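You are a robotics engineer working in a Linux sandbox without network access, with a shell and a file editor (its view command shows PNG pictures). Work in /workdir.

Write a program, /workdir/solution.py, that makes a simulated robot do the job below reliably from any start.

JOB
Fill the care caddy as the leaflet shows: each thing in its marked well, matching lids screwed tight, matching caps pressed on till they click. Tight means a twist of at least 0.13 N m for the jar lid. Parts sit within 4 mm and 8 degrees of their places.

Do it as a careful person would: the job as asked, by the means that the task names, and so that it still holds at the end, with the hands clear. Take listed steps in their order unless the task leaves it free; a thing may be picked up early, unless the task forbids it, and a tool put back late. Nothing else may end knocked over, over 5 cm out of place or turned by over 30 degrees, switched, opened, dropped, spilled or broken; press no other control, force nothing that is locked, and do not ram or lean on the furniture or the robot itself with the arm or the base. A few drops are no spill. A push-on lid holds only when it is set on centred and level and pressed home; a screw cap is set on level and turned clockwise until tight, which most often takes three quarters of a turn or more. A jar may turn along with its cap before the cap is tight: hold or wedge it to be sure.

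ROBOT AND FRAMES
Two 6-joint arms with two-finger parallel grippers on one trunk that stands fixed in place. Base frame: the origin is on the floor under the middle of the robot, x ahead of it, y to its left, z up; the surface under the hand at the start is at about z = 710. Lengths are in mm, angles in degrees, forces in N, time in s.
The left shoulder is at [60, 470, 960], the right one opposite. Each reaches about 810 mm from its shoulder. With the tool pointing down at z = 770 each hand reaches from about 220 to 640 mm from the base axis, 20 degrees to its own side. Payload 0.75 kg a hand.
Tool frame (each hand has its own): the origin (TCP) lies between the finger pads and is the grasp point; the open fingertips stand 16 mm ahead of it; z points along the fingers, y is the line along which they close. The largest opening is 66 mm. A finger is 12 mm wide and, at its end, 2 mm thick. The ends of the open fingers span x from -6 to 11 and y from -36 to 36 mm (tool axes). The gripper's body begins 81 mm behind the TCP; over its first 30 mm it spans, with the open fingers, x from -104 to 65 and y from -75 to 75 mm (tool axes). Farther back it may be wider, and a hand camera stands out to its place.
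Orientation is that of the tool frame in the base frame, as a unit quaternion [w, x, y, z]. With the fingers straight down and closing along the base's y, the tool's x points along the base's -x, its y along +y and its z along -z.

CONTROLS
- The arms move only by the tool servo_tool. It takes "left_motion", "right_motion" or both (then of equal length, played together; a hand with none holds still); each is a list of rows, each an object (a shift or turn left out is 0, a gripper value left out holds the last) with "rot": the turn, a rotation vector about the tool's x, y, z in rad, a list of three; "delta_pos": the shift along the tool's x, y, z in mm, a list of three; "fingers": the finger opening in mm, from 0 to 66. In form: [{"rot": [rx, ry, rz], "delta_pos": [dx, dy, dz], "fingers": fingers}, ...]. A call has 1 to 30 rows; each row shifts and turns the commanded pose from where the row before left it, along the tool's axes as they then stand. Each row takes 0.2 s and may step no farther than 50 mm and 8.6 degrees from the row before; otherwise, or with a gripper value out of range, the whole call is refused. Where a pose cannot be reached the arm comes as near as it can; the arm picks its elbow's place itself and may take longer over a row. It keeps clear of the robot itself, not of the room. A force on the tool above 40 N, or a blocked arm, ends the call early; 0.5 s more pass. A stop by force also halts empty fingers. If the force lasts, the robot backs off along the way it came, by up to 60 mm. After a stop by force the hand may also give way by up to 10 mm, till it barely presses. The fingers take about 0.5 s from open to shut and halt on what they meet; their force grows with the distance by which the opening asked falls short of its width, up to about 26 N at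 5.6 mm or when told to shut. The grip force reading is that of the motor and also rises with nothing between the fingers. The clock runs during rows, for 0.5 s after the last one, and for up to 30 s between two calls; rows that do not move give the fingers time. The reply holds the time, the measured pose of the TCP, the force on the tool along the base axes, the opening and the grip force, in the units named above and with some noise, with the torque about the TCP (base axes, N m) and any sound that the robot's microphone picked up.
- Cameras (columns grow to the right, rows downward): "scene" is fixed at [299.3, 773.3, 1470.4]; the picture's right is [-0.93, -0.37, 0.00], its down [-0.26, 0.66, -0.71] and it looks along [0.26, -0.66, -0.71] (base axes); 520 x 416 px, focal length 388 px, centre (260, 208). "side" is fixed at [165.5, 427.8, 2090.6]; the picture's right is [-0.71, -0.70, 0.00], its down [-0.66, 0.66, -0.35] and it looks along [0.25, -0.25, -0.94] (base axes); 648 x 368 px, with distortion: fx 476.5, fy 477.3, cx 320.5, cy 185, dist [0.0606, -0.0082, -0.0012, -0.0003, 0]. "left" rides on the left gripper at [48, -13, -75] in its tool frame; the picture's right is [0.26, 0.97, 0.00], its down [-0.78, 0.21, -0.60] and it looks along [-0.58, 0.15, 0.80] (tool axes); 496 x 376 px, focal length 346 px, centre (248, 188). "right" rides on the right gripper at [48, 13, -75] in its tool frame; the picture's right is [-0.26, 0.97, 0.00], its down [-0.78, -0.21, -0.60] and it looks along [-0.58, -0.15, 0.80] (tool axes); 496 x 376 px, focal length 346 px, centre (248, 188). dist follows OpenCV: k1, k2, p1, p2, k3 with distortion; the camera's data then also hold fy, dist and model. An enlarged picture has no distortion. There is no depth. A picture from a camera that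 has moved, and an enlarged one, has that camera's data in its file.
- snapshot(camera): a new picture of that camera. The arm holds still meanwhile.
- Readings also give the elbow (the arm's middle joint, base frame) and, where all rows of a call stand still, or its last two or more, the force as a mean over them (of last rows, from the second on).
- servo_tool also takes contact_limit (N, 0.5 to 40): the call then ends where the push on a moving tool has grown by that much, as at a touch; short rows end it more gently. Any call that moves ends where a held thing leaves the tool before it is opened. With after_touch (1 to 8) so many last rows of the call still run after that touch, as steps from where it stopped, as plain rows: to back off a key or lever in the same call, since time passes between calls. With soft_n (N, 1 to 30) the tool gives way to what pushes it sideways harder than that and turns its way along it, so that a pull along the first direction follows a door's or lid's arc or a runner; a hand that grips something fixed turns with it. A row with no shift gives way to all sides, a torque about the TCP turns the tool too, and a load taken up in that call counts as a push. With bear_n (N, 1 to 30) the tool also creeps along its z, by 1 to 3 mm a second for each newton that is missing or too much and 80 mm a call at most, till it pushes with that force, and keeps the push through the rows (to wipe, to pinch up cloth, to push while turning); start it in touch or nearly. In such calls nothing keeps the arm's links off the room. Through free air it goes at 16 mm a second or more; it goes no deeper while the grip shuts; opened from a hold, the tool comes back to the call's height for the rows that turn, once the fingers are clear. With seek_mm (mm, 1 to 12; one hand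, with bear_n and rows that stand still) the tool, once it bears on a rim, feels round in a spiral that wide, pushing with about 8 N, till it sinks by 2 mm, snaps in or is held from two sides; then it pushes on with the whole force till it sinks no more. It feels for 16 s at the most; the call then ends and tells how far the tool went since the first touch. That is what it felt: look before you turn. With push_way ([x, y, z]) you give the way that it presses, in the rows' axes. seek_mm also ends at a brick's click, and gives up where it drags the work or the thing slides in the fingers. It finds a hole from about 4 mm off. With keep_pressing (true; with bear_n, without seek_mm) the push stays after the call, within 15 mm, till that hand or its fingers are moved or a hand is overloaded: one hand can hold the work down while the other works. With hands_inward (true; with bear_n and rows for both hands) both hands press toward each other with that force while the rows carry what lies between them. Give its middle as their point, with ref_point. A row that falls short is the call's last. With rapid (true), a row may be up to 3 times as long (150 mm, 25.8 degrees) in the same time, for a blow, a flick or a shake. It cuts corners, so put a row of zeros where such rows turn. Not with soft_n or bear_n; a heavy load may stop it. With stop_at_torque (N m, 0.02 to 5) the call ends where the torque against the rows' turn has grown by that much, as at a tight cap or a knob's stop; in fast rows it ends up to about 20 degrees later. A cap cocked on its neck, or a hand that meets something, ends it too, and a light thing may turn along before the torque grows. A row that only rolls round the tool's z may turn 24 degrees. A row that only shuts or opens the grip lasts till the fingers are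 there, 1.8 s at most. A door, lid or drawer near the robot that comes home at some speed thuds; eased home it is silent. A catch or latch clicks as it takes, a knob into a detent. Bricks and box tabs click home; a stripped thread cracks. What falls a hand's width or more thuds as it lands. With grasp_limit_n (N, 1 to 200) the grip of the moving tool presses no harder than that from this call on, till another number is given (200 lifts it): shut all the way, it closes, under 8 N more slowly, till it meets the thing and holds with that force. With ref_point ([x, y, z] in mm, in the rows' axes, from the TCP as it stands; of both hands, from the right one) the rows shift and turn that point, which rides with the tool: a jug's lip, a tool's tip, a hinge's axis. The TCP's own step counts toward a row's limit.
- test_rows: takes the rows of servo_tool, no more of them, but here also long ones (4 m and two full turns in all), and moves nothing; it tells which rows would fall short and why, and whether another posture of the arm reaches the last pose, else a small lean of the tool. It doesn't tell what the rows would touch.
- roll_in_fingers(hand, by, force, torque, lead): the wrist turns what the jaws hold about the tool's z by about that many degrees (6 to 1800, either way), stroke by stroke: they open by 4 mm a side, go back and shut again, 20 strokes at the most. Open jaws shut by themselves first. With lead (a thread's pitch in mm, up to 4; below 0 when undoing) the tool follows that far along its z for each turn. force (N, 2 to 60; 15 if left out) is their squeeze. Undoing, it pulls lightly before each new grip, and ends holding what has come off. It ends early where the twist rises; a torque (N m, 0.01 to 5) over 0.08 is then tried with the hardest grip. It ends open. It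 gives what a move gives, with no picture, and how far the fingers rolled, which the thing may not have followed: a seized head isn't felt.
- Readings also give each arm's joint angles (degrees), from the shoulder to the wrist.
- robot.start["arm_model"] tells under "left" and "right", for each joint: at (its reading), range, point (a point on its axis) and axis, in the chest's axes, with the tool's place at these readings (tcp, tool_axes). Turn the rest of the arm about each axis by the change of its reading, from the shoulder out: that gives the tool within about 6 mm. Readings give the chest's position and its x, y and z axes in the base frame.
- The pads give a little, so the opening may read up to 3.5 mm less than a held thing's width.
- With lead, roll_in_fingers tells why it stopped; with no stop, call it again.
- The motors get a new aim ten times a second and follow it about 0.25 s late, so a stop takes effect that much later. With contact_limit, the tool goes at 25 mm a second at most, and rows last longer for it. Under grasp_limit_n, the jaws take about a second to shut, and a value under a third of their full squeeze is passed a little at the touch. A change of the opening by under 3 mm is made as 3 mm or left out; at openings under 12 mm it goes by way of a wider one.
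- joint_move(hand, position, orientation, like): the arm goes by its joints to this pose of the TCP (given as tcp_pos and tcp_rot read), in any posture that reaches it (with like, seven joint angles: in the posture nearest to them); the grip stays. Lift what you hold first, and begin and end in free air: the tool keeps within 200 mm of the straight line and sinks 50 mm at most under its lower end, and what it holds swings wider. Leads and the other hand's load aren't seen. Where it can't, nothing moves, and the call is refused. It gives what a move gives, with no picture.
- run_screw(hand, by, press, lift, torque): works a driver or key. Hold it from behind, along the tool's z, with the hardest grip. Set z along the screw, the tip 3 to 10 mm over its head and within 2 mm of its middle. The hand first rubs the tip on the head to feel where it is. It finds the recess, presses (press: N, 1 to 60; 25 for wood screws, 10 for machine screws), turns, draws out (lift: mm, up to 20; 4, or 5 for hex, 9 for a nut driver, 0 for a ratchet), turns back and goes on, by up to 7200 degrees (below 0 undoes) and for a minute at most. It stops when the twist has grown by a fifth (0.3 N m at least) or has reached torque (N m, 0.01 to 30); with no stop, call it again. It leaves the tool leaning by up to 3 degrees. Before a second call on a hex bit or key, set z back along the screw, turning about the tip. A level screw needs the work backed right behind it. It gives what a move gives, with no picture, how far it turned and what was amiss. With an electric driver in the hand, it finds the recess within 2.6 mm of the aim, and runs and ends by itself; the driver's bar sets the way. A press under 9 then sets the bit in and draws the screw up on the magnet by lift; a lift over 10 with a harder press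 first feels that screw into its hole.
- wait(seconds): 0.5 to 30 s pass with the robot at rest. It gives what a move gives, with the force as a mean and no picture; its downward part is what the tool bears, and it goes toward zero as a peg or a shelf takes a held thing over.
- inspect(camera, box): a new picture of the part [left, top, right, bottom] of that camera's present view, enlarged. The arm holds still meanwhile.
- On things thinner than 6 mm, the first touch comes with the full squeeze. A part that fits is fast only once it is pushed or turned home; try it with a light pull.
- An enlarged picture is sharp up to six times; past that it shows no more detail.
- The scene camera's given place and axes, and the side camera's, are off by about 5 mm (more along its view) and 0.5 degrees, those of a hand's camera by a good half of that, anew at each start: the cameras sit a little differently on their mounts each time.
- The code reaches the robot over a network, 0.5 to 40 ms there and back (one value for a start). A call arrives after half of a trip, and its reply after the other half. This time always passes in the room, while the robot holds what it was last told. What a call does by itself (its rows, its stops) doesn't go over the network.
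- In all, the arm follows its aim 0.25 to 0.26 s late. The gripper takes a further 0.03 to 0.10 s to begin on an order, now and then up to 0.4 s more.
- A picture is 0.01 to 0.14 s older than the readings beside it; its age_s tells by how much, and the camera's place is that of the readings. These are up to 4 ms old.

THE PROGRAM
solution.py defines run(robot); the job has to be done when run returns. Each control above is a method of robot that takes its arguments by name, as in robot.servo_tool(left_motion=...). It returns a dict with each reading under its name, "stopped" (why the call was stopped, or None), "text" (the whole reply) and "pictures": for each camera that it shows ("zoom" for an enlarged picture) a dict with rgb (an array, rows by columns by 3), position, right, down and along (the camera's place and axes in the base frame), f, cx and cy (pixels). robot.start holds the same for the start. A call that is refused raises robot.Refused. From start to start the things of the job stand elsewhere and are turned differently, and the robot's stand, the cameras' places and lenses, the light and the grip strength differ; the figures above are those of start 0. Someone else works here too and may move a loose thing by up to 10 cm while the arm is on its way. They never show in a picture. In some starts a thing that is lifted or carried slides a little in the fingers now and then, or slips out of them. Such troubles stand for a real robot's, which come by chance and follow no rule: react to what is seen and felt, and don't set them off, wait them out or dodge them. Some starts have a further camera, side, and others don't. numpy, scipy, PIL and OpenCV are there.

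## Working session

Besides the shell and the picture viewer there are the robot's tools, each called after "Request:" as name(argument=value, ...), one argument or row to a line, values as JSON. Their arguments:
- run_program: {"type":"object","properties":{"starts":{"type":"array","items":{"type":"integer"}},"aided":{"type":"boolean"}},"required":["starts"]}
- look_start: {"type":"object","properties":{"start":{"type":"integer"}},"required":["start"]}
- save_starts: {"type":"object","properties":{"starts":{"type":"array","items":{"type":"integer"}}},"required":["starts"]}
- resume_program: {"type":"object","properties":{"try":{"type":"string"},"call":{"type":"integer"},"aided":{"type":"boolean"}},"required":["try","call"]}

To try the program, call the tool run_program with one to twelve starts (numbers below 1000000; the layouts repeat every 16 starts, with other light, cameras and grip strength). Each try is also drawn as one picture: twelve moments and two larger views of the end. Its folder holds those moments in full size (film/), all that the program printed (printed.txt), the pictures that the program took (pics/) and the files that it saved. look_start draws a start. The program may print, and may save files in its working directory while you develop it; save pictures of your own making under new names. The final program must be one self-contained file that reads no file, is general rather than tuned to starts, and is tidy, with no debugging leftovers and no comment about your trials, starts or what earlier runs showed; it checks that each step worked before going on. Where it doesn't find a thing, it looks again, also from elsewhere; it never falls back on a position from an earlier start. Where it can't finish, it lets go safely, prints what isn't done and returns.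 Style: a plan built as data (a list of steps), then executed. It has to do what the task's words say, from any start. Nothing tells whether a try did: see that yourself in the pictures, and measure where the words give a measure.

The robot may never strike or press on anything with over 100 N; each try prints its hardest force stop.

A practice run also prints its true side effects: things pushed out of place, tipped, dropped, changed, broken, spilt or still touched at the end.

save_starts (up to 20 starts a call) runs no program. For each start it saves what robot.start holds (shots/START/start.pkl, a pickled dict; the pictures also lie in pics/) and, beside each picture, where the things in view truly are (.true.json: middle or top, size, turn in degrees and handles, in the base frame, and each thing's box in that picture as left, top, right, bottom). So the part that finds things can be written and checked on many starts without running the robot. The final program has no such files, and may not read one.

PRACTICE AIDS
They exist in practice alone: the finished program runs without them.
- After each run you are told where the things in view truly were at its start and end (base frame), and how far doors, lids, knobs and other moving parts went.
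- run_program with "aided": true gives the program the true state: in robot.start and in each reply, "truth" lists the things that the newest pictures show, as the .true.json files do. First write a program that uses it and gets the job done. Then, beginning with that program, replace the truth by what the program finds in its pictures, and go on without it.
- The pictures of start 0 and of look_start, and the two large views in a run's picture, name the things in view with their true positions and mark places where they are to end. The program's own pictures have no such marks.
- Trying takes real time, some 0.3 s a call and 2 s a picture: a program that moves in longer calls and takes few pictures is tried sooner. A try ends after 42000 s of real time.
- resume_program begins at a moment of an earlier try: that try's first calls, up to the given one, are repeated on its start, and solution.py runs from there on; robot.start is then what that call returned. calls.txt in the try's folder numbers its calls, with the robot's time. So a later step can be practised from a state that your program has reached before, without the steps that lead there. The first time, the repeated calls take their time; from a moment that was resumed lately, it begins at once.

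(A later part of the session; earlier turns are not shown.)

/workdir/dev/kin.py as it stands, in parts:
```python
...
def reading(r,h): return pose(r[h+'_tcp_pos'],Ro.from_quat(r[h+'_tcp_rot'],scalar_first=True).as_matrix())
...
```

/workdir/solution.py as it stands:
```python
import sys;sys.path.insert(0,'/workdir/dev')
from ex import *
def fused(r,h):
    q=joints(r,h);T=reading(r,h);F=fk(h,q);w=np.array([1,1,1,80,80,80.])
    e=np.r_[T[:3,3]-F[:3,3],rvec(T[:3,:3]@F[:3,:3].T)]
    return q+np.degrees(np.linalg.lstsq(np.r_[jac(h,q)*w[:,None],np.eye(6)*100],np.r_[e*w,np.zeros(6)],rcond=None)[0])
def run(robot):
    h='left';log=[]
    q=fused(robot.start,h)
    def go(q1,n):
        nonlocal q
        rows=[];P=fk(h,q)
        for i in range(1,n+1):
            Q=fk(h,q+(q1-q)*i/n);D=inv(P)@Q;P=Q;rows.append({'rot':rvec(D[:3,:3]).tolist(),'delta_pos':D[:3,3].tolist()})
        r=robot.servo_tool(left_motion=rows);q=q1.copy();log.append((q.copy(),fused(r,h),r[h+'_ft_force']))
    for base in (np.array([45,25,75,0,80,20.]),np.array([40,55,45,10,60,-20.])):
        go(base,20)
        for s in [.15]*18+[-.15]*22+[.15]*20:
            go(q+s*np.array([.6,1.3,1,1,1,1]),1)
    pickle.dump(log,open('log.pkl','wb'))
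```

View /workdir/v/a.png

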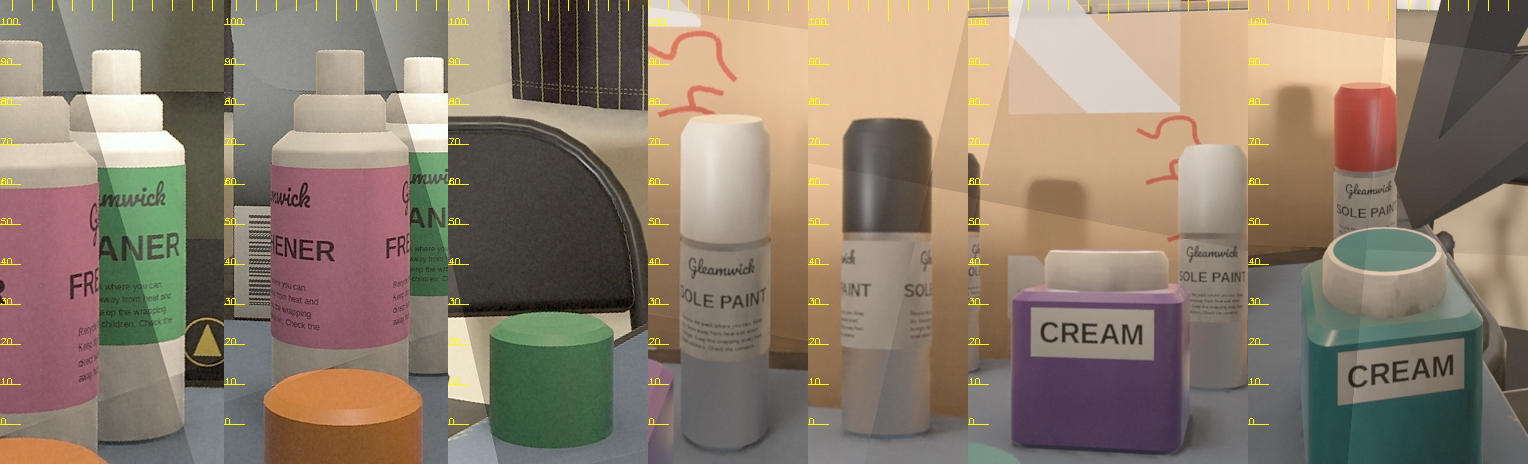

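```bash
cd /workdir; mkdir -p src
cat > dev/build.py <<'E'
import glob,sys,shutil
s='\n\n'.join(open(f).read().rstrip('\n')+'\n' for f in sorted(glob.glob('/workdir/src/*.py')))
open('/workdir/dev/sol.py','w').write(s)
if sys.argv[1:]==['final']: open('/workdir/solution.py','w').write(s)
elif sys.argv[1:]: open('/workdir/solution.py','w').write(s+'\n\n'+open('/workdir/dev/hooks.py').read()+'\n\n'+open(sys.argv[1]).read())
print(len(s.splitlines()),'lines')
E
cat > src/1_geometry.py <<'E'
"""Fill the sneaker care caddy as its leaflet shows.

The hands calibrate themselves on the caddy, find the parts by fitting their shapes to the
pictures of the hand cameras, and then work through PLAN.  Lengths are in mm, angles in degrees.
"""
import math
from collections import namedtuple
from functools import cached_property

import cv2
import numpy as np
from scipy.ndimage import gaussian_filter1d
from scipy.spatial.transform import Rotation


# ---------------------------------------------------------------- geometry

UP = np.array([0.0, 0.0, 1.0])


class Trouble(Exception):
    """Something did not go as meant; the step may be tried again."""


def norm(v, axis=-1):
    return np.sqrt(np.sum(np.square(v), axis=axis))


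def unit(v):
    return np.asarray(v) / (norm(v)[..., None] + 1e-12)


def rot(vector):
    """Rotation matrix of a rotation vector in radians."""
    return cv2.Rodrigues(np.asarray(vector, float))[0]


def rot_vector(R):
    return Rotation.from_matrix(R).as_rotvec()


def rot_x(angle):
    c, s = math.cos(math.radians(angle)), math.sin(math.radians(angle))
    return np.array([[1, 0, 0], [0, c, -s], [0, s, c]])


def rot_y(angle):
    c, s = math.cos(math.radians(angle)), math.sin(math.radians(angle))
    return np.array([[c, 0, s], [0, 1, 0], [-s, 0, c]])


def rot_z(angle):
    c, s = math.cos(math.radians(angle)), math.sin(math.radians(angle))
    return np.array([[c, -s, 0], [s, c, 0], [0, 0, 1]])


def pose(position=(0, 0, 0), R=None):
    T = np.eye(4)
    T[:3, 3] = position
    if R is not None:
        T[:3, :3] = R
    return T


def inverse(T):
    return pose(-T[:3, :3].T @ T[:3, 3], T[:3, :3].T)


def apply(T, points):
    return np.asarray(points) @ T[:3, :3].T + T[:3, 3]


def shifted(T, offset):
    return pose(T[:3, 3] + offset, T[:3, :3])


def nudged(T, step):
    """T moved by a small step (shift, rotation vector) in its own axes."""
    return T @ pose(step[:3], rot(step[3:]))


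def step_between(A, B):
    D = inverse(A) @ B
    return np.r_[D[:3, 3], rot_vector(D[:3, :3])]


def blend(A, B, share):
    turn = rot_vector(A[:3, :3].T @ B[:3, :3])
    return pose(A[:3, 3] + share * (B[:3, 3] - A[:3, 3]), A[:3, :3] @ rot(share * turn))


def heading(v):
    return math.degrees(math.atan2(v[1], v[0]))


def angle_between(a, b):
    return math.degrees(math.acos(np.clip(unit(a) @ unit(b), -1, 1)))


def wrapped(angle, period=360.0):
    return (angle + period / 2) % period - period / 2


def turn_onto(a, b):
    """The least rotation that takes direction a to direction b."""
    return rot(unit(np.cross(a, b)) * math.radians(angle_between(a, b)))


def pointing(yaw, lean=0.0):
    """Tool axes for fingers that point down and lean forward along the heading yaw."""
    return rot_z(yaw) @ rot_y(180 - lean)
E
cat > src/2_shapes.py <<'E'
# ---------------------------------------------------------------- the kit

TABLE, MAT, CADDY_TOP = 710.0, 716.0, 744.0
MAT_HALF = np.array([135.0, 410.0])
WELL_DEPTH, WELL_PLAY, WELL_BEVEL = 20.0, 0.7, 1.5


class Shape:
    """A solid made of rounded rectangles stacked along z, with its origin under its middle.

    Each ring is (z, half length, half width, corner radius, paint of the band above it).
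    """

    def __init__(self, rings, period):
        self.period = period
        self.round = period == 0
        self.rings = np.array([r[:4] for r in rings], float)
        self.height = self.rings[:, 0].max()
        self.half = np.r_[self.rings[:, 1:3].max(0), self.height / 2]
        self.middle = UP * self.height / 2
        self.profile = self.rings + np.outer(np.arange(len(rings)) * 1e-4, [1, 0, 0, 0])
        self._mesh([(0, 0.01, 0.01, 0.01, rings[0][4]), *rings, (self.height, 0.01, 0.01, 0.01, None)])

    def _mesh(self, rings):
        angles = np.radians(np.linspace(0, 90, 10)[:-1] if self.round else np.linspace(0, 90, 4))
        arcs = np.concatenate([angles + k * np.pi / 2 for k in range(4)])
        corner = np.repeat([[1, 1], [-1, 1], [-1, -1], [1, -1]], len(angles), 0)
        loop = np.c_[np.cos(arcs), np.sin(arcs)]
        V = np.array([np.c_[corner * [a - r, b - r] + r * loop, np.full(len(arcs), z)] for z, a, b, r, _ in rings])
        W = np.roll(V, -1, 1)
        cross = np.cross(W[1:] - V[:-1], V[1:] - W[:-1])
        self.corners = V[1:-1].reshape(-1, 3)
        self.normals = unit(cross).reshape(-1, 3)
        self.centres = ((V[1:] + V[:-1] + W[1:] + W[:-1]) / 4).reshape(-1, 3)
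        self.paints = np.repeat([r[4] for r in rings[:-1]], len(arcs))
        face = np.arange(len(self.normals)).reshape(-1, len(arcs))
        starts = np.r_[V[1:-1].reshape(-1, 3), V[:-1].reshape(-1, 3)]
        ends = np.r_[W[1:-1].reshape(-1, 3), V[1:].reshape(-1, 3)]
        faces = np.r_[np.c_[face[:-1].ravel(), face[1:].ravel()], np.c_[np.roll(face, 1, 1).ravel(), face.ravel()]]
        length = norm(ends - starts)
        count = np.where(length > 0.8, np.ceil(length / 3), 0).astype(int)
        which = np.repeat(np.arange(len(count)), count)
        share = np.concatenate([(np.arange(n) + 0.5) / n for n in count if n])
        self.edge_points = starts[which] + share[:, None] * (ends - starts)[which]
        self.edge_ways = unit(ends - starts)[which]
        self.edge_faces = faces[which]
        self.edge_lengths = (length / np.maximum(count, 1))[which]
        area = norm(cross).ravel() / 2
        dice = np.random.default_rng(0)
        self.skin_faces = np.searchsorted(np.cumsum(area), (np.arange(400) + 0.5) / 400 * area.sum())
        s, t = dice.random((2, 400, 1))
        low, high = ((A + s * (B - A)) for A, B in (
            (V[:-1].reshape(-1, 3)[self.skin_faces], W[:-1].reshape(-1, 3)[self.skin_faces]),
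            (V[1:].reshape(-1, 3)[self.skin_faces], W[1:].reshape(-1, 3)[self.skin_faces])))
        self.skin = low + t * (high - low)

    def distance(self, P):
        """Roughly how far points lie outside the solid (below zero: inside)."""
        z = P[..., 2]
        a, b, r = (np.interp(z, self.profile[:, 0], self.profile[:, k]) for k in (1, 2, 3))
        dx, dy = np.abs(P[..., 0]) - a + r, np.abs(P[..., 1]) - b + r
        side = np.hypot(np.maximum(dx, 0), np.maximum(dy, 0)) + np.minimum(np.maximum(dx, dy), 0) - r
        end = np.abs(z - self.half[2]) - self.half[2]
        return np.hypot(np.maximum(side, 0), np.maximum(end, 0)) + np.minimum(np.maximum(side, end), 0)

    def hides(self, P, eye, margin=-0.3):
        """Which of the points lie behind the solid as seen from the eye (all in its own frame)."""
        way = unit(eye - P)
        reach = norm(self.half)
        nearest = np.sum((self.middle - P) * way, -1)
        along = np.maximum(nearest - reach, 1.0)[:, None] + 2 * reach * np.linspace(0, 1, 20) ** 1.3
        return (self.distance(P[:, None] + along[..., None] * way[:, None]) < margin).any(1)

    def facing(self, eye):
        return np.sum((eye - self.centres) * self.normals, 1) > 0

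    def outline(self, eye):
        """Indices of the edge points seen from the eye, and the face that borders each."""
        front = self.facing(eye)[self.edge_faces]
        paint = self.paints[self.edge_faces]
        rim = front[:, 0] != front[:, 1]
        seen = np.flatnonzero(rim | (front.all(1) & (paint[:, 0] != paint[:, 1])))
        seen = seen[~self.hides(self.edge_points[seen], eye)]
        return seen, self.edge_faces[seen, front[seen, 1].astype(int)], rim[seen]


def turned(*rings):
    return Shape([(z, r, r, r, paint) for z, r, paint in rings], 0)


JAR = Shape([(0, 19, 19, 3, "own"), (1, 20, 20, 4, "own"), (33, 20, 20, 4, "own"), (35, 18, 18, 3, "own"),
             (35, 15, 15, 15, "pale"), (44, 15, 15, 15, "pale"), (45, 14, 14, 14, "pale"),
             (45, 12.3, 12.3, 12.3, "own")], 90)
LID = turned((0, 18, "own"), (11.5, 18, "own"), (13, 16.5, "own"))
BRUSH = Shape([(0, 38, 11, 2, "bristle"), (20, 38, 11, 2, "bristle"), (20, 39.5, 12, 5.5, "own"),
               (21.5, 41, 13.5, 7, "own"), (38, 41, 13.5, 7, "own"), (40, 39, 11.5, 5, "own")], 180)
ERASER = Shape([(0, 26, 11, 0.5, "own"), (38, 26, 11, 0.5, "own")], 180)
DAUBER = turned((0, 10, "pale"), (1, 11, "pale"), (50, 11, "own"), (74, 11, "own"), (78, 8.5, "own"))
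BOTTLE = turned((0, 16, "pale"), (1, 17, "pale"), (22, 17, "own"), (66, 17, "pale"), (71, 17, "pale"),
                (74, 14, "pale"), (74, 11.5, "pale"), (81.5, 11.5, "pale"), (83, 10.3, "pale"),
                (83, 6, "pale"), (94, 6, "pale"))
CAP = turned((0, 15.5, "own"), (24, 15.5, "own"), (26, 13.5, "own"))
CADDY = Shape([(0, 168, 98, 10, "own"), (28, 168, 98, 10, "own")], 360)

# A part: its shape, its colour, and its well (u, v on the caddy's top) or the part that it closes.
Part = namedtuple("Part", "shape colour well host", defaults=(None, None))
PARTS = {
    "purple jar": Part(JAR, "purple", (-122, -52)),
    "teal jar": Part(JAR, "teal", (-48, -52)),
    "yellow jar": Part(JAR, "yellow", (26, -52)),
    "purple lid": Part(LID, "purple", host="purple jar"),
    "teal lid": Part(LID, "teal", host="teal jar"),
    "yellow lid": Part(LID, "yellow", host="yellow jar"),
    "soft brush": Part(BRUSH, "tan", (-108, 9)),
    "medium brush": Part(BRUSH, "brown", (0, 9)),
    "stiff brush": Part(BRUSH, "black", (108, 9)),
    "suede eraser": Part(ERASER, "grey", (112, -52)),
    "white dauber": Part(DAUBER, "white", (38, 70)),
    "black dauber": Part(DAUBER, "black", (74, 70)),
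    "red dauber": Part(DAUBER, "red", (110, 70)),
    "blue dauber": Part(DAUBER, "blue", (146, 70)),
    "cleaner bottle": Part(BOTTLE, "green", (-128, 70)),
    "protector bottle": Part(BOTTLE, "orange", (-70, 70)),
    "freshener bottle": Part(BOTTLE, "pink", (-12, 70)),
    "green cap": Part(CAP, "green", host="cleaner bottle"),
    "orange cap": Part(CAP, "orange", host="protector bottle"),
    "pink cap": Part(CAP, "pink", host="freshener bottle"),
}
WOOD = (190, 135, 60)
LABEL_PAINT = {
    "purple": (105, 65, 110), "teal": (45, 105, 90), "yellow": (205, 155, 30), "tan": (200, 170, 115),
    "brown": (115, 60, 30), "black": (40, 35, 30), "grey": (185, 165, 130), "white": (230, 210, 175),
    "red": (180, 40, 30), "blue": (55, 70, 125), "green": (55, 115, 55), "orange": (205, 95, 30),
    "pink": (210, 100, 115),
}
E
cat > src/3_arm.py <<'E'
# ---------------------------------------------------------------- the arms

UPPER_ARM, FOREARM, HAND = np.array([59.55, 0.0, 300.0]), 300.0, 199.75
JOINT_LOW = np.array([-170.0, -100.0, 18.0, -150.0, 8.0, -170.0])
JOINT_HIGH = np.array([170.0, 67.0, 170.0, 150.0, 122.0, 170.0])
JOINT_PLAY = np.array([0.16, 0.75, 0.28, 0.13, 0.08, 0.32])   # a moving joint trails its command by this
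JOINT_FINE = np.array([0.04, 0.25, 0.12, 0.15, 0.15, 0.25])   # errors too small to be worth correcting
OPEN = 66.0


class Arm:
    """One arm: its calibrated kinematics, and moves that allow for the friction in its joints."""

    def __init__(self, robot, side):
        self.robot, self.side = robot, side
        self.sign = -1 if side == "left" else 1
        self.shoulder = np.array([60.0, -470.0 * self.sign, 960.0])
        self.errors = np.zeros(15)   # base shift, joint offsets, camera shift and turn
        self.lag = np.zeros(6)
        self.read(robot.start)
        picture = robot.start["pictures"][side]
        self.given_mount = inverse(self.reading) @ camera_pose(picture)

    # Kinematics

    def chain(self, q):
        """Ideal tool pose, and a point on and the direction of each joint's axis."""
        s = self.sign
        R1 = rot_z(s * q[0])
        R2 = R1 @ rot_y(q[1])
        R3 = R2 @ rot_y(q[2])
        R4 = R3 @ rot_z(s * q[3])
        R5 = R4 @ rot_y(q[4])
        elbow = self.shoulder + R2 @ UPPER_ARM
        wrist = elbow + FOREARM * R3[:, 2]
        T = pose(wrist + HAND * R5[:, 2], R5 @ rot_z(s * q[5]))
        points = np.array([self.shoulder, self.shoulder, elbow, wrist, wrist, wrist])
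        return T, points, np.array([s * UP, R1[:, 1], R1[:, 1], s * R3[:, 2], R4[:, 1], s * R5[:, 2]])

    def jacobian(self, q):
        """Shift (mm) and turn (rad) of the tool in base axes for each degree of each joint."""
        T, points, axes = self.chain(q)
        return np.r_[np.cross(axes, T[:3, 3] - points).T, axes.T] * math.radians(1)

    def tool_at(self, q):
        return shifted(self.chain(q + self.errors[3:9])[0], self.errors[:3])

    def solve(self, T, slack=0.0):
        """The joint readings at which the tool truly has pose T, or None."""
        wrist = T[:3, 3] - HAND * T[:3, 2] - self.shoulder - self.errors[:3]
        upper = math.hypot(UPPER_ARM[0], UPPER_ARM[2])
        cosine = (wrist @ wrist - upper ** 2 - FOREARM ** 2) / (2 * upper * FOREARM)
        if abs(cosine) > 1:
            return None
        bend, crank = math.acos(cosine), math.atan2(UPPER_ARM[0], UPPER_ARM[2])
        waist = math.atan2(wrist[1], wrist[0])
        lift = (math.atan2(math.hypot(wrist[0], wrist[1]), wrist[2]) - crank
                - math.atan2(FOREARM * math.sin(bend), upper + FOREARM * cosine))
        W = (rot_z(math.degrees(waist)) @ rot_y(math.degrees(lift + bend + crank))).T @ T[:3, :3]
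        q = np.degrees([self.sign * waist, lift, bend + crank, self.sign * math.atan2(W[1, 2], W[0, 2]),
                        math.acos(min(max(W[2, 2], -1), 1)), self.sign * math.atan2(W[2, 1], -W[2, 0])])
        q -= self.errors[3:9]
        return q if (q > JOINT_LOW + slack).all() and (q < JOINT_HIGH - slack).all() else None

    @property
    def tool(self):
        return self.tool_at(self.q)

    @property
    def mount(self):
        return nudged(self.given_mount, self.errors[9:])

    # Readings

    def read(self, reply):
        """Take in a reply; the tool's pose is read more finely than the joints and refines them."""
        key = self.side + "_"
        q = np.delete(reply[key + "joint angles"], 2)
        R = Rotation.from_quat(np.roll(reply[key + "tcp_rot"], -1)).as_matrix()
        self.reading = pose(reply[key + "tcp_pos"], R)
        T = self.chain(q)[0]
        weight = np.array([1, 1, 1, 80, 80, 80.0])
        J = self.jacobian(q) * weight[:, None]
        miss = np.r_[self.reading[:3, 3] - T[:3, 3], rot_vector(R @ T[:3, :3].T)] * weight
        self.q = q + np.linalg.solve(J.T @ J + 3 * np.eye(6), J.T @ miss)
        self.width = reply[key + "width"]
        self.squeeze = reply[key + "finger_force"]
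        self.force = np.array(reply.get(key + "mean force", reply[key + "ft_force"]))
        self.moment = np.array(reply[key + "moment"])
        self.reply = reply

    # Moves

    def play(self, commands, fingers=None, **options):
        """Lead the commanded joints through these values, one row each."""
        for first in range(0, len(commands), 30):
            before, was = self.q + self.lag, self.q
            T, rows = self.chain(before)[0], []
            for command in commands[first:first + 30]:
                N = self.chain(command)[0]
                step = step_between(T, N)
                rows.append({"delta_pos": step[:3].tolist(), "rot": step[3:].tolist()})
                T = N
            if fingers is not None:
                rows[0]["fingers"] = float(np.clip(fingers, 0, OPEN))
            self.read(self.robot.servo_tool(**{self.side + "_motion": rows}, **options))
            self.lag = command - self.q
            if self.reply["stopped"]:
                self.lag = np.zeros(6)
                return False
            self.moved = self.q - was
        return True

    def forget_lag(self):
        """In free air no joint trails its command by more than its play."""
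        self.lag = np.clip(self.lag, -JOINT_PLAY, JOINT_PLAY)

    def follow(self, route, fingers=None, free=True, **options):
        """Go through the joint readings of the route; each command leads its joint by the play."""
        commands, lag, anchor = [], self.lag, self.q
        for q in route:
            going = np.abs(q - anchor) > JOINT_FINE
            lag = np.where(going, np.sign(q - anchor) * JOINT_PLAY, lag)
            anchor = np.where(going, q, anchor)
            commands.append(q + lag)
        arrived = self.play(commands, fingers, **options)
        if arrived and free:
            self.lag = np.where(np.abs(self.moved) > 4 * JOINT_FINE, lag, self.lag)
            self.forget_lag()
        return arrived

    def paced(self, route, pace):
        """Rows along a route of joint readings: at most pace mm each, easing in and out."""
        route = np.array([self.q, *route])
        tools = [self.chain(q)[0] for q in route]
        steps = np.array([step_between(A, B) for A, B in zip(tools, tools[1:])])
        cost = np.maximum.reduce([norm(steps[:, :3]) / pace, np.degrees(norm(steps[:, 3:])) / 5.5,
                                  np.abs(np.diff(route, axis=0)).max(1) / 7]) + 1e-6
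        total = cost.sum()
        count = math.ceil(total) + (2 if total > 2 else 0)
        speed = np.minimum(1, np.minimum(np.arange(1, count + 1), np.arange(count, 0, -1)) / 3)
        marks = np.cumsum(speed) / speed.sum() * total
        return [np.array([np.interp(m, np.r_[0, np.cumsum(cost)], route[:, j]) for j in range(6)]) for m in marks]

    def line(self, A, B):
        """Joint readings along the straight way from pose A to pose B, or None."""
        step = step_between(A, B)
        count = 1 + int(norm(step[:3]) / 12 + math.degrees(norm(step[3:])) / 6)
        route = [self.solve(blend(A, B, k / count)) for k in range(1, count + 1)]
        return None if any(q is None for q in route) else route

    def go(self, route, pace=28.0, **options):
        if not self.follow(self.paced(route, pace), **options):
            raise Trouble(f"the {self.side} arm was stopped: {self.reply['stopped']}")

    def slide(self, T, pace=12.0, **options):
        route = self.line(self.tool, T)
        if route is None:
            raise Trouble(f"the {self.side} arm cannot reach there")
        self.go(route, pace, **options)

    def settle(self, T, point=(0, 0, 0), tolerance=0.7, tries=8):
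        """Correct until a point of the tool stands over its place; height and tilt matter less."""
        goal = self.solve(T, -3)
        if goal is None:
            raise Trouble(f"the {self.side} arm cannot reach there")
        for _ in range(tries):
            miss = apply(T, point) - apply(self.tool, point)
            askew = math.degrees(norm(rot_vector(T[:3, :3].T @ self.tool[:3, :3])))
            if norm(miss[:2]) < tolerance and abs(miss[2]) < 2.5 and askew < 0.8:
                return True
            self.follow([self.toward(T, point)])
        return False

    def toward(self, T, point):
        """Joint readings that put the point right, sparing the joints that stick most."""
        now = self.tool
        J = self.jacobian(self.q + self.errors[3:9])
        J[:3] += np.cross(J[3:].T, now[:3, :3] @ point).T
        miss = np.r_[apply(T, point) - apply(now, point), rot_vector(T[:3, :3] @ now[:3, :3].T)]
        weight = np.array([3, 3, 0.7, 150, 150, 150])
        J, miss = J * weight[:, None], miss * weight
        return self.q + np.linalg.solve(J.T @ J + np.diag([0.1, 3, 0.3, 0.1, 0.1, 0.1]), J.T @ miss)

    def set_fingers(self, width, **options):
        self.play([self.q + self.lag] * 2, width, **options)

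    def rest(self, seconds=0.5):
        before = self.q + self.lag
        self.read(self.robot.wait(seconds=seconds))
        self.lag = before - self.q


def camera_pose(picture):
    U, _, Vt = np.linalg.svd(np.c_[picture["right"], picture["down"], picture["along"]])
    return pose(picture["position"], U @ Vt)


def finger_corners(width, side, margin=0.0):
    """Corners of one finger and of its carriage, in the tool frame."""
    sections = [(16, -1.5, 9, 2), (0, -8, 13.5, 9), (-20, -16, 18, 19), (-36, -22, 27, 25), (-50, -27, 29, 27),
                (-60, -24, 22, 27), (-73, -24, 22, 27)]
    return np.array([(x, side * (width / 2 + y), z + (margin if z == 16 else 0))
                     for z, low, high, thick in sections
                     for x in (low - margin, high + margin)
                     for y in ((16 - z) * 0.06 - margin, thick + margin)])
E
cat > src/4_views.py <<'E'
# ---------------------------------------------------------------- pictures

def log_colour(rgb):
    """Red against green, blue against green, and brightness; exposure shifts only the last."""
    L = np.log(np.asarray(rgb, np.float32) + 10)
    return np.stack([L[..., 0] - L[..., 1], L[..., 2] - L[..., 1], L.mean(-1)], -1)


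def sample(image, pixels, nearest=False):
    """Values of an image at an array of pixels; zero outside it."""
    flat = np.asarray(pixels, np.float32).reshape(-1, 2)
    rows = -(-len(flat) // 1024)
    grid = np.resize(flat, (max(rows, 1), 1024, 2)) if len(flat) > 1024 else flat[None]
    if not len(flat):
        return np.zeros(pixels.shape[:-1] + image.shape[2:], image.dtype)
    values = cv2.remap(image, grid, None, cv2.INTER_NEAREST if nearest else cv2.INTER_LINEAR)
    return values.reshape(-1, *image.shape[2:])[:len(flat)].reshape(pixels.shape[:-1] + image.shape[2:])


class View:
    """A picture from a hand's camera, which stands where the arm's calibration puts it."""

    def __init__(self, picture, arm):
        self.rgb, self.f = picture["rgb"], picture["f"]
        self.centre = np.array([picture["cx"], picture["cy"]]) - 0.5
        self.arm, self.q, self.width = arm, arm.q, arm.width
        self.place()

    def place(self):
        self.tool = self.arm.tool_at(self.q)
        self.T = self.tool @ self.arm.mount
        self.eye = self.T[:3, 3]
        self.clear = np.ones(self.rgb.shape[:2], np.uint8)
        for side in (-1, 1):
            corners = finger_corners(self.width, side, 1.5).reshape(-1, 4, 3)
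            for pair in zip(corners, corners[1:]):
                self.blot(self.clear, apply(self.tool, np.concatenate(pair)))

    def blot(self, mask, points, value=0):
        """Paint the convex hull of the points into a mask."""
        P = apply(inverse(self.T), points)
        if (P[:, 2] > 2).any():
            pixels = P[:, :2] / np.maximum(P[:, 2:], 2) * self.f + self.centre
            cv2.fillConvexPoly(mask, cv2.convexHull(np.int32(np.round(np.clip(pixels, -2e4, 2e4)))), value)

    def project(self, points):
        P = apply(inverse(self.T), points)
        return np.where(P[..., 2:] > 5, P[..., :2] / np.maximum(P[..., 2:], 5) * self.f + self.centre, -1e4)

    def sees(self, points):
        return sample(self.clear, self.project(points), True) > 0

    def across(self, points, ways):
        """Pixels of points on edges that run along ways, and the edges' normals in the picture."""
        pixels = self.project(points)
        along = unit(self.project(points + 0.1 * ways) - pixels)
        return pixels, along[..., ::-1] * [1, -1]

    def slopes(self, T, points, normals):
        """How the points of a body move along their normals in the picture as T is nudged."""
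        M = inverse(self.T) @ T
        P = apply(M, points)
        pull = np.c_[normals, -np.sum(normals * P[:, :2], 1) / P[:, 2]] * self.f / P[:, 2:] @ M[:3, :3]
        return np.c_[pull, np.cross(points, pull)]

    def from_above(self, image, T, scale, half):
        """The plane z = 0 of frame T drawn flat, x to the right and y upward, scale pixels to the mm."""
        K = np.array([[self.f, 0, self.centre[0]], [0, self.f, self.centre[1]], [0, 0, 1]])
        plane = (inverse(self.T) @ T)[:3][:, [0, 1, 3]] @ [[1 / scale, 0, -half[0]], [0, -1 / scale, half[1]], [0, 0, 1]]
        size = int(2 * half[0] * scale), int(2 * half[1] * scale)
        flat = cv2.warpPerspective(image, K @ plane, size, flags=cv2.INTER_LINEAR | cv2.WARP_INVERSE_MAP)
        flat[plane[2, 0] * np.arange(size[0]) + plane[2, 1] * np.arange(size[1])[:, None] + plane[2, 2] < 5] = 0
        return flat

    @cached_property
    def colour(self):
        return self.rgb.astype(np.float32)


def edge_offsets(view, pixels, normals, reach, contrast=None):
    """Along each normal, the offset to the best edge within reach, and that edge's strength.

    With contrast, an edge counts only as far as the colour changes that way across it.
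    """
    s = np.arange(-reach - 2, reach + 2.1, 0.5)
    lines = pixels[:, None] + s[:, None] * normals[:, None]
    side = normals[:, None, ::-1] * [1, -1]
    profile = sum(sample(view.colour, lines + k * side) for k in (-1, 0, 1)) / 3
    slope = gaussian_filter1d(profile, 1.5, 1, order=1)
    strength = norm(slope) if contrast is None else np.sum(slope * contrast[:, None], 2)
    peak = np.zeros(strength.shape, bool)
    peak[:, 3:-3] = (strength[:, 3:-3] >= strength[:, 2:-4]) & (strength[:, 3:-3] > strength[:, 4:-2])
    k = np.clip(np.argmax(peak * np.sqrt(np.maximum(strength, 0)) * np.exp(-0.5 * (s / reach) ** 2), 1), 1, len(s) - 2)
    i = np.arange(len(k))
    a, b, c = strength[i, k - 1], strength[i, k], strength[i, k + 1]
    offsets = s[k] + 0.25 * np.clip((a - c) / np.minimum(a - 2 * b + c, -1e-6), -1, 1)
    level = profile[i, k].mean(1) + 25
    return offsets, np.where(peak[i, k], b / level, 0)


# ---------------------------------------------------------------- the caddy as a landmark

def loop_points(u, v, a, b, round_off, step=3.0):
    """Points and outward normals along a rectangle (less its corners), or a circle if round_off is None."""
    if round_off is None:
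        angles = np.arange(0, 2 * np.pi, step / a)
        N = np.c_[np.cos(angles), np.sin(angles), 0 * angles]
        return N * a + [u, v, 0], N
    P, N = [], []
    for sign in (-1, 1):
        for x in np.linspace(round_off - a, a - round_off, 1 + int(2 * a / step)):
            P.append((u + x, v + sign * b, 0))
            N.append((0, sign, 0))
        for y in np.linspace(round_off - b, b - round_off, 1 + int(2 * b / step)):
            P.append((u + sign * a, v + y, 0))
            N.append((sign, 0, 0))
    return np.array(P, float), np.array(N, float)


class CaddyTop:
    """The wells, labels and border on the caddy's top, as edges to track and as a picture to search for."""

    HALF = np.array([178, 108])

    def __init__(self):
        drawing = np.full((8 * self.HALF[1], 8 * self.HALF[0], 3), (65, 70, 75), np.uint8)
        loops = []

        def add(kind, u, v, a, b, round_off, inside, outside=WOOD):
            P, N = loop_points(u, v, a, b, round_off)
            loops.append((P, N, np.tile(unit(np.subtract(outside, inside)), (len(P), 1)), np.full(len(P), kind)))
            middle, half = 4 * (self.HALF + [u, -v]), 4 * np.array([a, b])
            if round_off is None:
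                cv2.circle(drawing, np.int32(middle), int(half[0]), inside, -1)
            else:
                cv2.rectangle(drawing, np.int32(middle - half), np.int32(middle + half), inside, -1)

        add("border", 0, 0, 168, 98, 14, WOOD, (70, 70, 70))
        for part in PARTS.values():
            if part.well:
                (u, v), (a, b) = part.well, part.shape.half[:2] + WELL_PLAY
                add("well", u, v, a, b, None if part.shape.round else 3, (90, 60, 28))
                add("label", u, v - b - 7.2, {BOTTLE: 22, DAUBER: 16}.get(part.shape, 23), 4.5, 1.5,
                    LABEL_PAINT[part.colour])
        self.points, self.normals, self.contrast, self.kind = (np.concatenate(x) for x in zip(*loops))
        small = cv2.resize(drawing, None, fx=0.125, fy=0.125, interpolation=cv2.INTER_AREA)
        self.pattern = self.details(small, np.ones(small.shape[:2], np.float32))

    @staticmethod
    def details(rgb, valid):
        F, valid = log_colour(rgb) * np.float32([1, 1, 0.7]), valid.astype(np.float32)
        around = cv2.GaussianBlur(F * valid[..., None], (0, 0), 5) / (cv2.GaussianBlur(valid, (0, 0), 5)[..., None] + 1e-3)
        return np.clip(F - around, -0.4, 0.4) * valid[..., None]

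    def search(self, view, T, reach, turns):
        """The pose of the top, within reach of T and turned by one of turns, that best fits the picture."""
        best = (-np.inf, T)
        for turn in turns:
            C = T @ pose(R=rot_z(turn))
            half = self.HALF + reach
            flat = view.from_above(view.rgb, C, 0.5, half)
            valid = view.from_above(view.clear * 255, C, 0.5, half) > 250
            _, score, _, at = cv2.minMaxLoc(cv2.matchTemplate(self.details(flat, valid), self.pattern, cv2.TM_CCORR))
            if score > best[0]:
                best = (score, C @ pose([2 * at[0] - reach, reach - 2 * at[1], 0]))
        return best

    def edges(self, view, T):
        """The edge points as the eye sees them, and how far each can be trusted."""
        eye = apply(inverse(T), view.eye)
        toward = np.sum((eye - self.points) * self.normals, 1)
        well, P = self.kind == "well", self.points.copy()
        P[well] += np.where(toward[well, None] > eye[2], WELL_BEVEL * self.normals[well], -WELL_BEVEL * UP)
        return P, np.where(well, 0.3, 1.0) * ((self.kind != "border") | (toward < 0))

    def fit(self, view, T, reaches, prior, hidden):
        """Refine the pose of the top; returns it, what the picture tells of it, and the share of edges met."""
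        start, zoom = T, view.f / 346
        points, trust = self.edges(view, T)
        use = (trust > 0) & view.sees(apply(T, points))
        use[use] = ~hidden(apply(T, points[use]))
        if use.sum() < 25:
            return T, np.zeros((6, 6)), 0.0, 0
        points, trust, out, contrast = points[use], trust[use], self.normals[use], self.contrast[use]
        for reach in reaches:
            pixels, normals = view.across(apply(T, points), np.cross(out, UP) @ T[:3, :3].T)
            normals *= np.sign(np.sum((view.project(apply(T, points + 0.1 * out)) - pixels) * normals, 1))[:, None]
            offsets, strength = edge_offsets(view, pixels, normals, reach * zoom, contrast)
            found = pixels + offsets[:, None] * normals
            for _ in range(3):
                miss = np.sum((found - view.project(apply(T, points))) * normals, 1) / zoom
                weight = trust * (strength > 0.012) / (1 + (5 * miss / reach) ** 2) * 0.5
                J = view.slopes(T, points, normals) / zoom
                H = J.T @ (J * weight[:, None])
                T = nudged(T, np.linalg.solve(H + prior, J.T @ (weight * miss) - prior @ step_between(start, T)))
        met = (np.abs(miss) < 0.8) & (strength > 0.012)
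        return T, H, met.mean(), met.sum()


class Calibration:
    """A Kalman filter over both arms' errors and the caddy's place, fed with views of the caddy."""

    ARM_DOUBT = np.r_[4, 4, 2, 1, 0.6, 0.6, 3, 2, 4, 2.5, 2.5, 2.5, np.radians([0.3] * 3)]
    MODEL_DOUBT = np.r_[0.3, 0.3, 0.4, np.radians([0.07] * 3)]

    def __init__(self, arms):
        self.arms, self.top = arms, CaddyTop()
        self.place = None   # x, y and yaw of the caddy
        self.P = np.diag(np.r_[self.ARM_DOUBT, self.ARM_DOUBT, 0, 0, 0] ** 2)

    @property
    def caddy(self):
        return pose([*self.place[:2], CADDY_TOP], rot_z(self.place[2]))

    def restart(self, T):
        self.place = np.array([T[0, 3], T[1, 3], heading(T[:3, 0])])
        self.P[30:], self.P[:, 30:] = 0, 0
        self.loosen(25, 6)

    def loosen(self, shift, turn):
        self.P[30:, 30:] += np.diag(np.square([shift, shift, turn]))

    def slopes(self, view):
        """How the caddy's pose as this camera sees it changes with the filter's state, and its own scatter."""
        C, arm = self.caddy, view.arm
        _, points, axes = arm.chain(view.q + arm.errors[3:9])
        here, R, degree = C[:3, 3], view.T[:3, :3], math.radians(1)
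        shift = np.r_[np.eye(3), np.zeros((3, 3))]
        joints = np.r_[np.cross(axes, here - points - arm.errors[:3]).T, axes.T] * degree
        mount = np.c_[shift @ R, np.r_[np.cross(R.T, here - view.eye).T, R]]
        J, first = np.zeros((6, 33)), 15 * self.arms.index(arm)
        J[:, first:first + 15] = -np.c_[shift, joints, mount]
        J[0, 30], J[1, 31], J[5, 32] = 1, 1, degree
        own = np.kron(np.eye(2), C[:3, :3].T)
        scatter = own @ mount * self.MODEL_DOUBT
        return own @ J, scatter @ scatter.T

    def update(self, view, hidden):
        """Use a view of the caddy; returns whether the caddy was seen where it is thought to be."""
        J, scatter = self.slopes(view)
        doubt = J @ self.P @ J.T + scatter
        T = self.caddy
        if np.sqrt(np.trace(doubt[:2, :2])) > 3 or math.degrees(math.sqrt(doubt[5, 5])) > 0.8:
            T = self.top.search(view, T, 60, range(-12, 13, 2))[1]
            prior, reaches, least = np.diag([0.002] * 3 + [100] * 3), (12, 8, 6, 4, 3, 2, 2), 150
        else:
            prior, reaches, least = np.linalg.inv(4 * doubt), (6, 4, 3, 2, 2), 60
        T, H, share, count = self.top.fit(view, T, reaches, prior, hidden)
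        self.last = (share, count)
        if share < 0.6 or count < least:
            return False
        noise = np.linalg.inv(H + 1e-3 * prior) + scatter
        start = self.state
        seen = inverse(view.T) @ T
        for _ in range(3):
            J = self.slopes(view)[0]
            miss = step_between(self.caddy, view.T @ seen) + J @ (self.state - start)
            S = J @ self.P @ J.T + noise
            gain = self.P @ J.T @ np.linalg.inv(S)
            self.state = start + gain @ miss
            view.place()
        surprise = miss @ np.linalg.solve(S, miss)
        self.last = (share, count, surprise)
        if surprise > 40:
            self.state = start
            view.place()
            return False
        self.P = self.P - gain @ S @ gain.T
        return True

    @property
    def state(self):
        return np.r_[self.arms[0].errors, self.arms[1].errors, self.place]

    @state.setter
    def state(self, x):
        self.arms[0].errors, self.arms[1].errors, self.place = x[:15], x[15:30], x[30:]
E
cat > dev/hooks.py <<'E'
import pickle, time
np.set_printoptions(precision=2, suppress=True, linewidth=170)
E
cat > dev/e1.py <<'E'
def run(robot):
    arms=[Arm(robot,'left'),Arm(robot,'right')];log=[];t0=time.time()
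    def jmove(a,T):
        q=a.solve(T)
        if q is None: print('unreach',a.side,T[:3,3]);return False
        a.go([a.q+(q-a.q)*k/8 for k in range(1,9)]);return True
    def park(a): jmove(a,pose([230,-480*a.sign,990],pointing(0,0)))
    for a in arms: park(a)
    for a in arms:
        s=-a.sign
        for x,y,z,yaw,lean in [(240,660,950,0,-12),(240,510,950,0,-12),(240,360,950,0,-12),(240,210,950,0,-12),(240,60,950,-10,-12),(330,40,940,-10,0),(400,140,940,-15,0),(420,270,940,-10,-5),(420,400,940,-10,-5),(420,540,940,-10,-5)]:
            if jmove(a,pose([x,s*y,z],pointing(s*yaw,lean))):
                a.rest();log.append((a.side,a.q,a.width,robot.snapshot(camera=a.side)['pictures'][a.side]))
        for x,y,z,yaw,lean in [(430,230,900,-70,10),(480,200,880,-90,25),(400,60,870,-20,15),(380,20,900,20,10),(470,100,860,-50,30),(400,150,980,-35,-5),(450,170,850,-10,5)]:
            if jmove(a,pose([x,s*y,z],pointing(s*yaw,lean))):
                a.rest();log.append((a.side,a.q,a.width,robot.snapshot(camera=a.side)['pictures'][a.side]))
        if a.side=='left':
          for p,yaw,lean in [((460,150,850),-40,5),((560,80,860),-40,35),((520,50,850),-90,25)]:
            T=pose(p,pointing(yaw,lean));jmove(a,shifted(T,[0,0,40]));a.slide(T);out=[]
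            for i in range(7):
                m=T[:3,3]-a.tool[:3,3];out.append((round(float(norm(m[:2])),1),round(float(m[2]),1)));a.follow([a.toward(T,(0,0,0))])
            print(out)
            out=[]
            for i in range(4):
                T=shifted(T,[0,0,-5]);a.slide(T);m=T[:3,3]-a.tool[:3,3];out.append((round(float(norm(m[:2])),1),round(float(m[2]),1)))
            print(' down',out)
        jmove(a,pose([350,s*250,980],pointing(0,0)));park(a)
    pickle.dump(({k:v for k,v in robot.start.items()},log),open('log.pkl','wb'));print(time.time()-t0)
E
python3 dev/build.py dev/e1.py
```

```text
735 lines
```

Request:
run_program(
  starts=[1,20],
)

```text
start 1: the program ran to its end; ended at 173 s after 147 calls; force stops 0; side effects: none; picture: runs/010_start1/film.png
truly, at the start (base frame, mm): care caddy middle [461.0, -13.0, 730.0], turned 175.0 degrees; cleaner bottle middle [591.0, 291.0, 763.0], turned 68.0 degrees; protector bottle middle [576.0, 141.0, 763.0], turned 39.0 degrees; freshener bottle middle [381.0, 167.0, 763.0], turned -173.0 degrees; paint dauber middle [600.0, -375.0, 755.0], turned -90.0 degrees; paint dauber middle [600.0, -265.0, 755.0], turned -90.0 degrees; paint dauber middle [600.0, -430.0, 755.0], turned -90.0 degrees; paint dauber middle [600.0, -320.0, 755.0], turned -90.0 degrees; soft sneaker brush middle [515.0, 408.0, 723.0], turned -13.0 degrees; medium sneaker brush middle [320.0, 354.0, 723.0], turned 97.0 degrees; stiff sneaker brush middle [354.0, 257.0, 734.0], turned -31.0 degrees; cream jar middle [509.0, -322.0, 738.0], turned -143.0 degrees; cream jar middle [602.0, -209.0, 738.0], turned 83.0 degrees; cream jar middle [239.0, -225.0, 732.0], turned -66.0 degrees; suede eraser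 middle [443.0, -352.0, 735.0], turned 53.0 degrees; spray cap middle [502.0, 300.0, 729.0], turned 58.0 degrees
truly, at the end (base frame, mm): care caddy middle [461.0, -13.0, 730.0], turned 175.0 degrees; cleaner bottle middle [591.0, 291.0, 763.0], turned 68.0 degrees; protector bottle middle [576.0, 141.0, 763.0], turned 39.0 degrees; freshener bottle middle [381.0, 167.0, 763.0], turned -173.0 degrees; paint dauber middle [600.0, -375.0, 755.0], turned -90.0 degrees; paint dauber middle [600.0, -265.0, 755.0], turned -90.0 degrees; paint dauber middle [600.0, -430.0, 755.0], turned -90.0 degrees; paint dauber middle [600.0, -320.0, 755.0], turned -90.0 degrees; soft sneaker brush middle [515.0, 408.0, 723.0], turned -13.0 degrees; medium sneaker brush middle [320.0, 354.0, 723.0], turned 97.0 degrees; stiff sneaker brush middle [354.0, 257.0, 734.0], turned -31.0 degrees; cream jar middle [509.0, -322.0, 738.0], turned -143.0 degrees; cream jar middle [602.0, -209.0, 738.0], turned 83.0 degrees; cream jar middle [239.0, -225.0, 732.0], turned -66.0 degrees; suede eraser middle [443.0, -352.0, 735.0], turned 53.0 degrees; spray cap middle [502.0, 300.0, 729.0], turned 58.0 degrees
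[(2.9, -3.2), (0.7, 2.2), (1.4, 2.5), (1.0, 2.4), (1.6, 2.8), (1.0, 1.3), (1.0, 0.9)]
 down [(0.9, -2.1), (1.3, -1.8), (1.7, 0.8), (1.4, -1.0)]
[(2.3, -3.6), (1.1, 0.7), (1.1, 2.0), (1.3, 2.6), (0.7, 2.9), (2.4, 3.3), (1.6, 2.6)]
 down [(1.5, -2.8), (0.5, 0.2), (0.7, 1.9), (1.3, 4.0)]
[(2.9, -2.3), (2.4, 4.6), (0.6, -2.5), (0.5, 2.3), (1.0, 3.1), (1.2, 1.5), (1.0, 1.5)]
 down [(0.9, -1.9), (1.4, 0.9), (2.8, 2.7), (3.0, -0.8)]
148.5862636566162

start 20: the program ran to its end; ended at 174 s after 147 calls; force stops 0; side effects: none; picture: runs/010_start20/film.png
truly, at the start (base frame, mm): care caddy middle [514.0, 150.0, 730.0], turned -90.0 degrees; cleaner bottle middle [594.0, 450.0, 763.0], turned -90.0 degrees; protector bottle middle [620.0, 369.0, 763.0], turned 104.0 degrees; freshener bottle middle [594.0, 520.0, 763.0], turned -90.0 degrees; paint dauber middle [556.0, -65.0, 755.0], turned -104.0 degrees; paint dauber middle [600.0, -65.0, 755.0], turned -90.0 degrees; paint dauber middle [600.0, -230.0, 755.0], turned -90.0 degrees; paint dauber middle [600.0, -120.0, 755.0], turned -90.0 degrees; soft sneaker brush middle [398.0, 377.0, 736.0], turned 87.0 degrees; medium sneaker brush middle [388.0, 605.0, 723.0], turned 164.0 degrees; stiff sneaker brush middle [342.0, 487.0, 733.0], turned 123.0 degrees; cream jar middle [538.0, -150.0, 738.0], turned -90.0 degrees; cream jar middle [538.0, -225.0, 738.0], turned -90.0 degrees; cream jar middle [351.0, 74.0, 736.0], turned 11.0 degrees; suede eraser middle [494.0, -97.0, 735.0], turned 173.0 degrees; spray cap middle [520.0, 568.0, 727.0], turned -31.0 degrees
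truly, at the end (base frame, mm): care caddy middle [514.0, 150.0, 730.0], turned -90.0 degrees; cleaner bottle middle [594.0, 450.0, 763.0], turned -90.0 degrees; protector bottle middle [620.0, 369.0, 763.0], turned 104.0 degrees; freshener bottle middle [594.0, 520.0, 763.0], turned -90.0 degrees; paint dauber middle [556.0, -65.0, 755.0], turned -104.0 degrees; paint dauber middle [600.0, -65.0, 755.0], turned -90.0 degrees; paint dauber middle [600.0, -230.0, 755.0], turned -90.0 degrees; paint dauber middle [600.0, -120.0, 755.0], turned -90.0 degrees; soft sneaker brush middle [398.0, 377.0, 736.0], turned 87.0 degrees; medium sneaker brush middle [388.0, 605.0, 723.0], turned 164.0 degrees; stiff sneaker brush middle [342.0, 487.0, 733.0], turned 123.0 degrees; cream jar middle [538.0, -150.0, 738.0], turned -90.0 degrees; cream jar middle [538.0, -225.0, 738.0], turned -90.0 degrees; cream jar middle [351.0, 74.0, 736.0], turned 11.0 degrees; suede eraser middle [494.0, -97.0, 735.0], turned 173.0 degrees; spray cap middle [520.0, 568.0, 727.0], turned -31.0 degrees
[(1.7, -1.4), (0.7, 0.3), (0.6, 0.7), (1.9, 2.8), (2.4, 2.9), (1.3, 2.8), (1.6, 2.0)]
 down [(3.2, -3.9), (0.4, -1.2), (1.3, 0.1), (1.0, -0.8)]
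[(2.2, -2.1), (0.8, 2.3), (2.6, 2.9), (1.4, 1.6), (1.1, 1.2), (0.8, 0.6), (0.6, 0.9)]
 down [(1.1, -2.1), (1.6, 0.1), (1.5, 0.5), (1.5, 2.5)]
[(1.6, -1.9), (1.1, 2.9), (2.2, 6.2), (1.2, 3.6), (0.1, 1.5), (0.2, 1.2), (0.4, -2.2)]
 down [(1.4, -1.4), (1.0, 0.1), (0.4, -0.4), (1.6, -2.1)]
148.84681630134583
```

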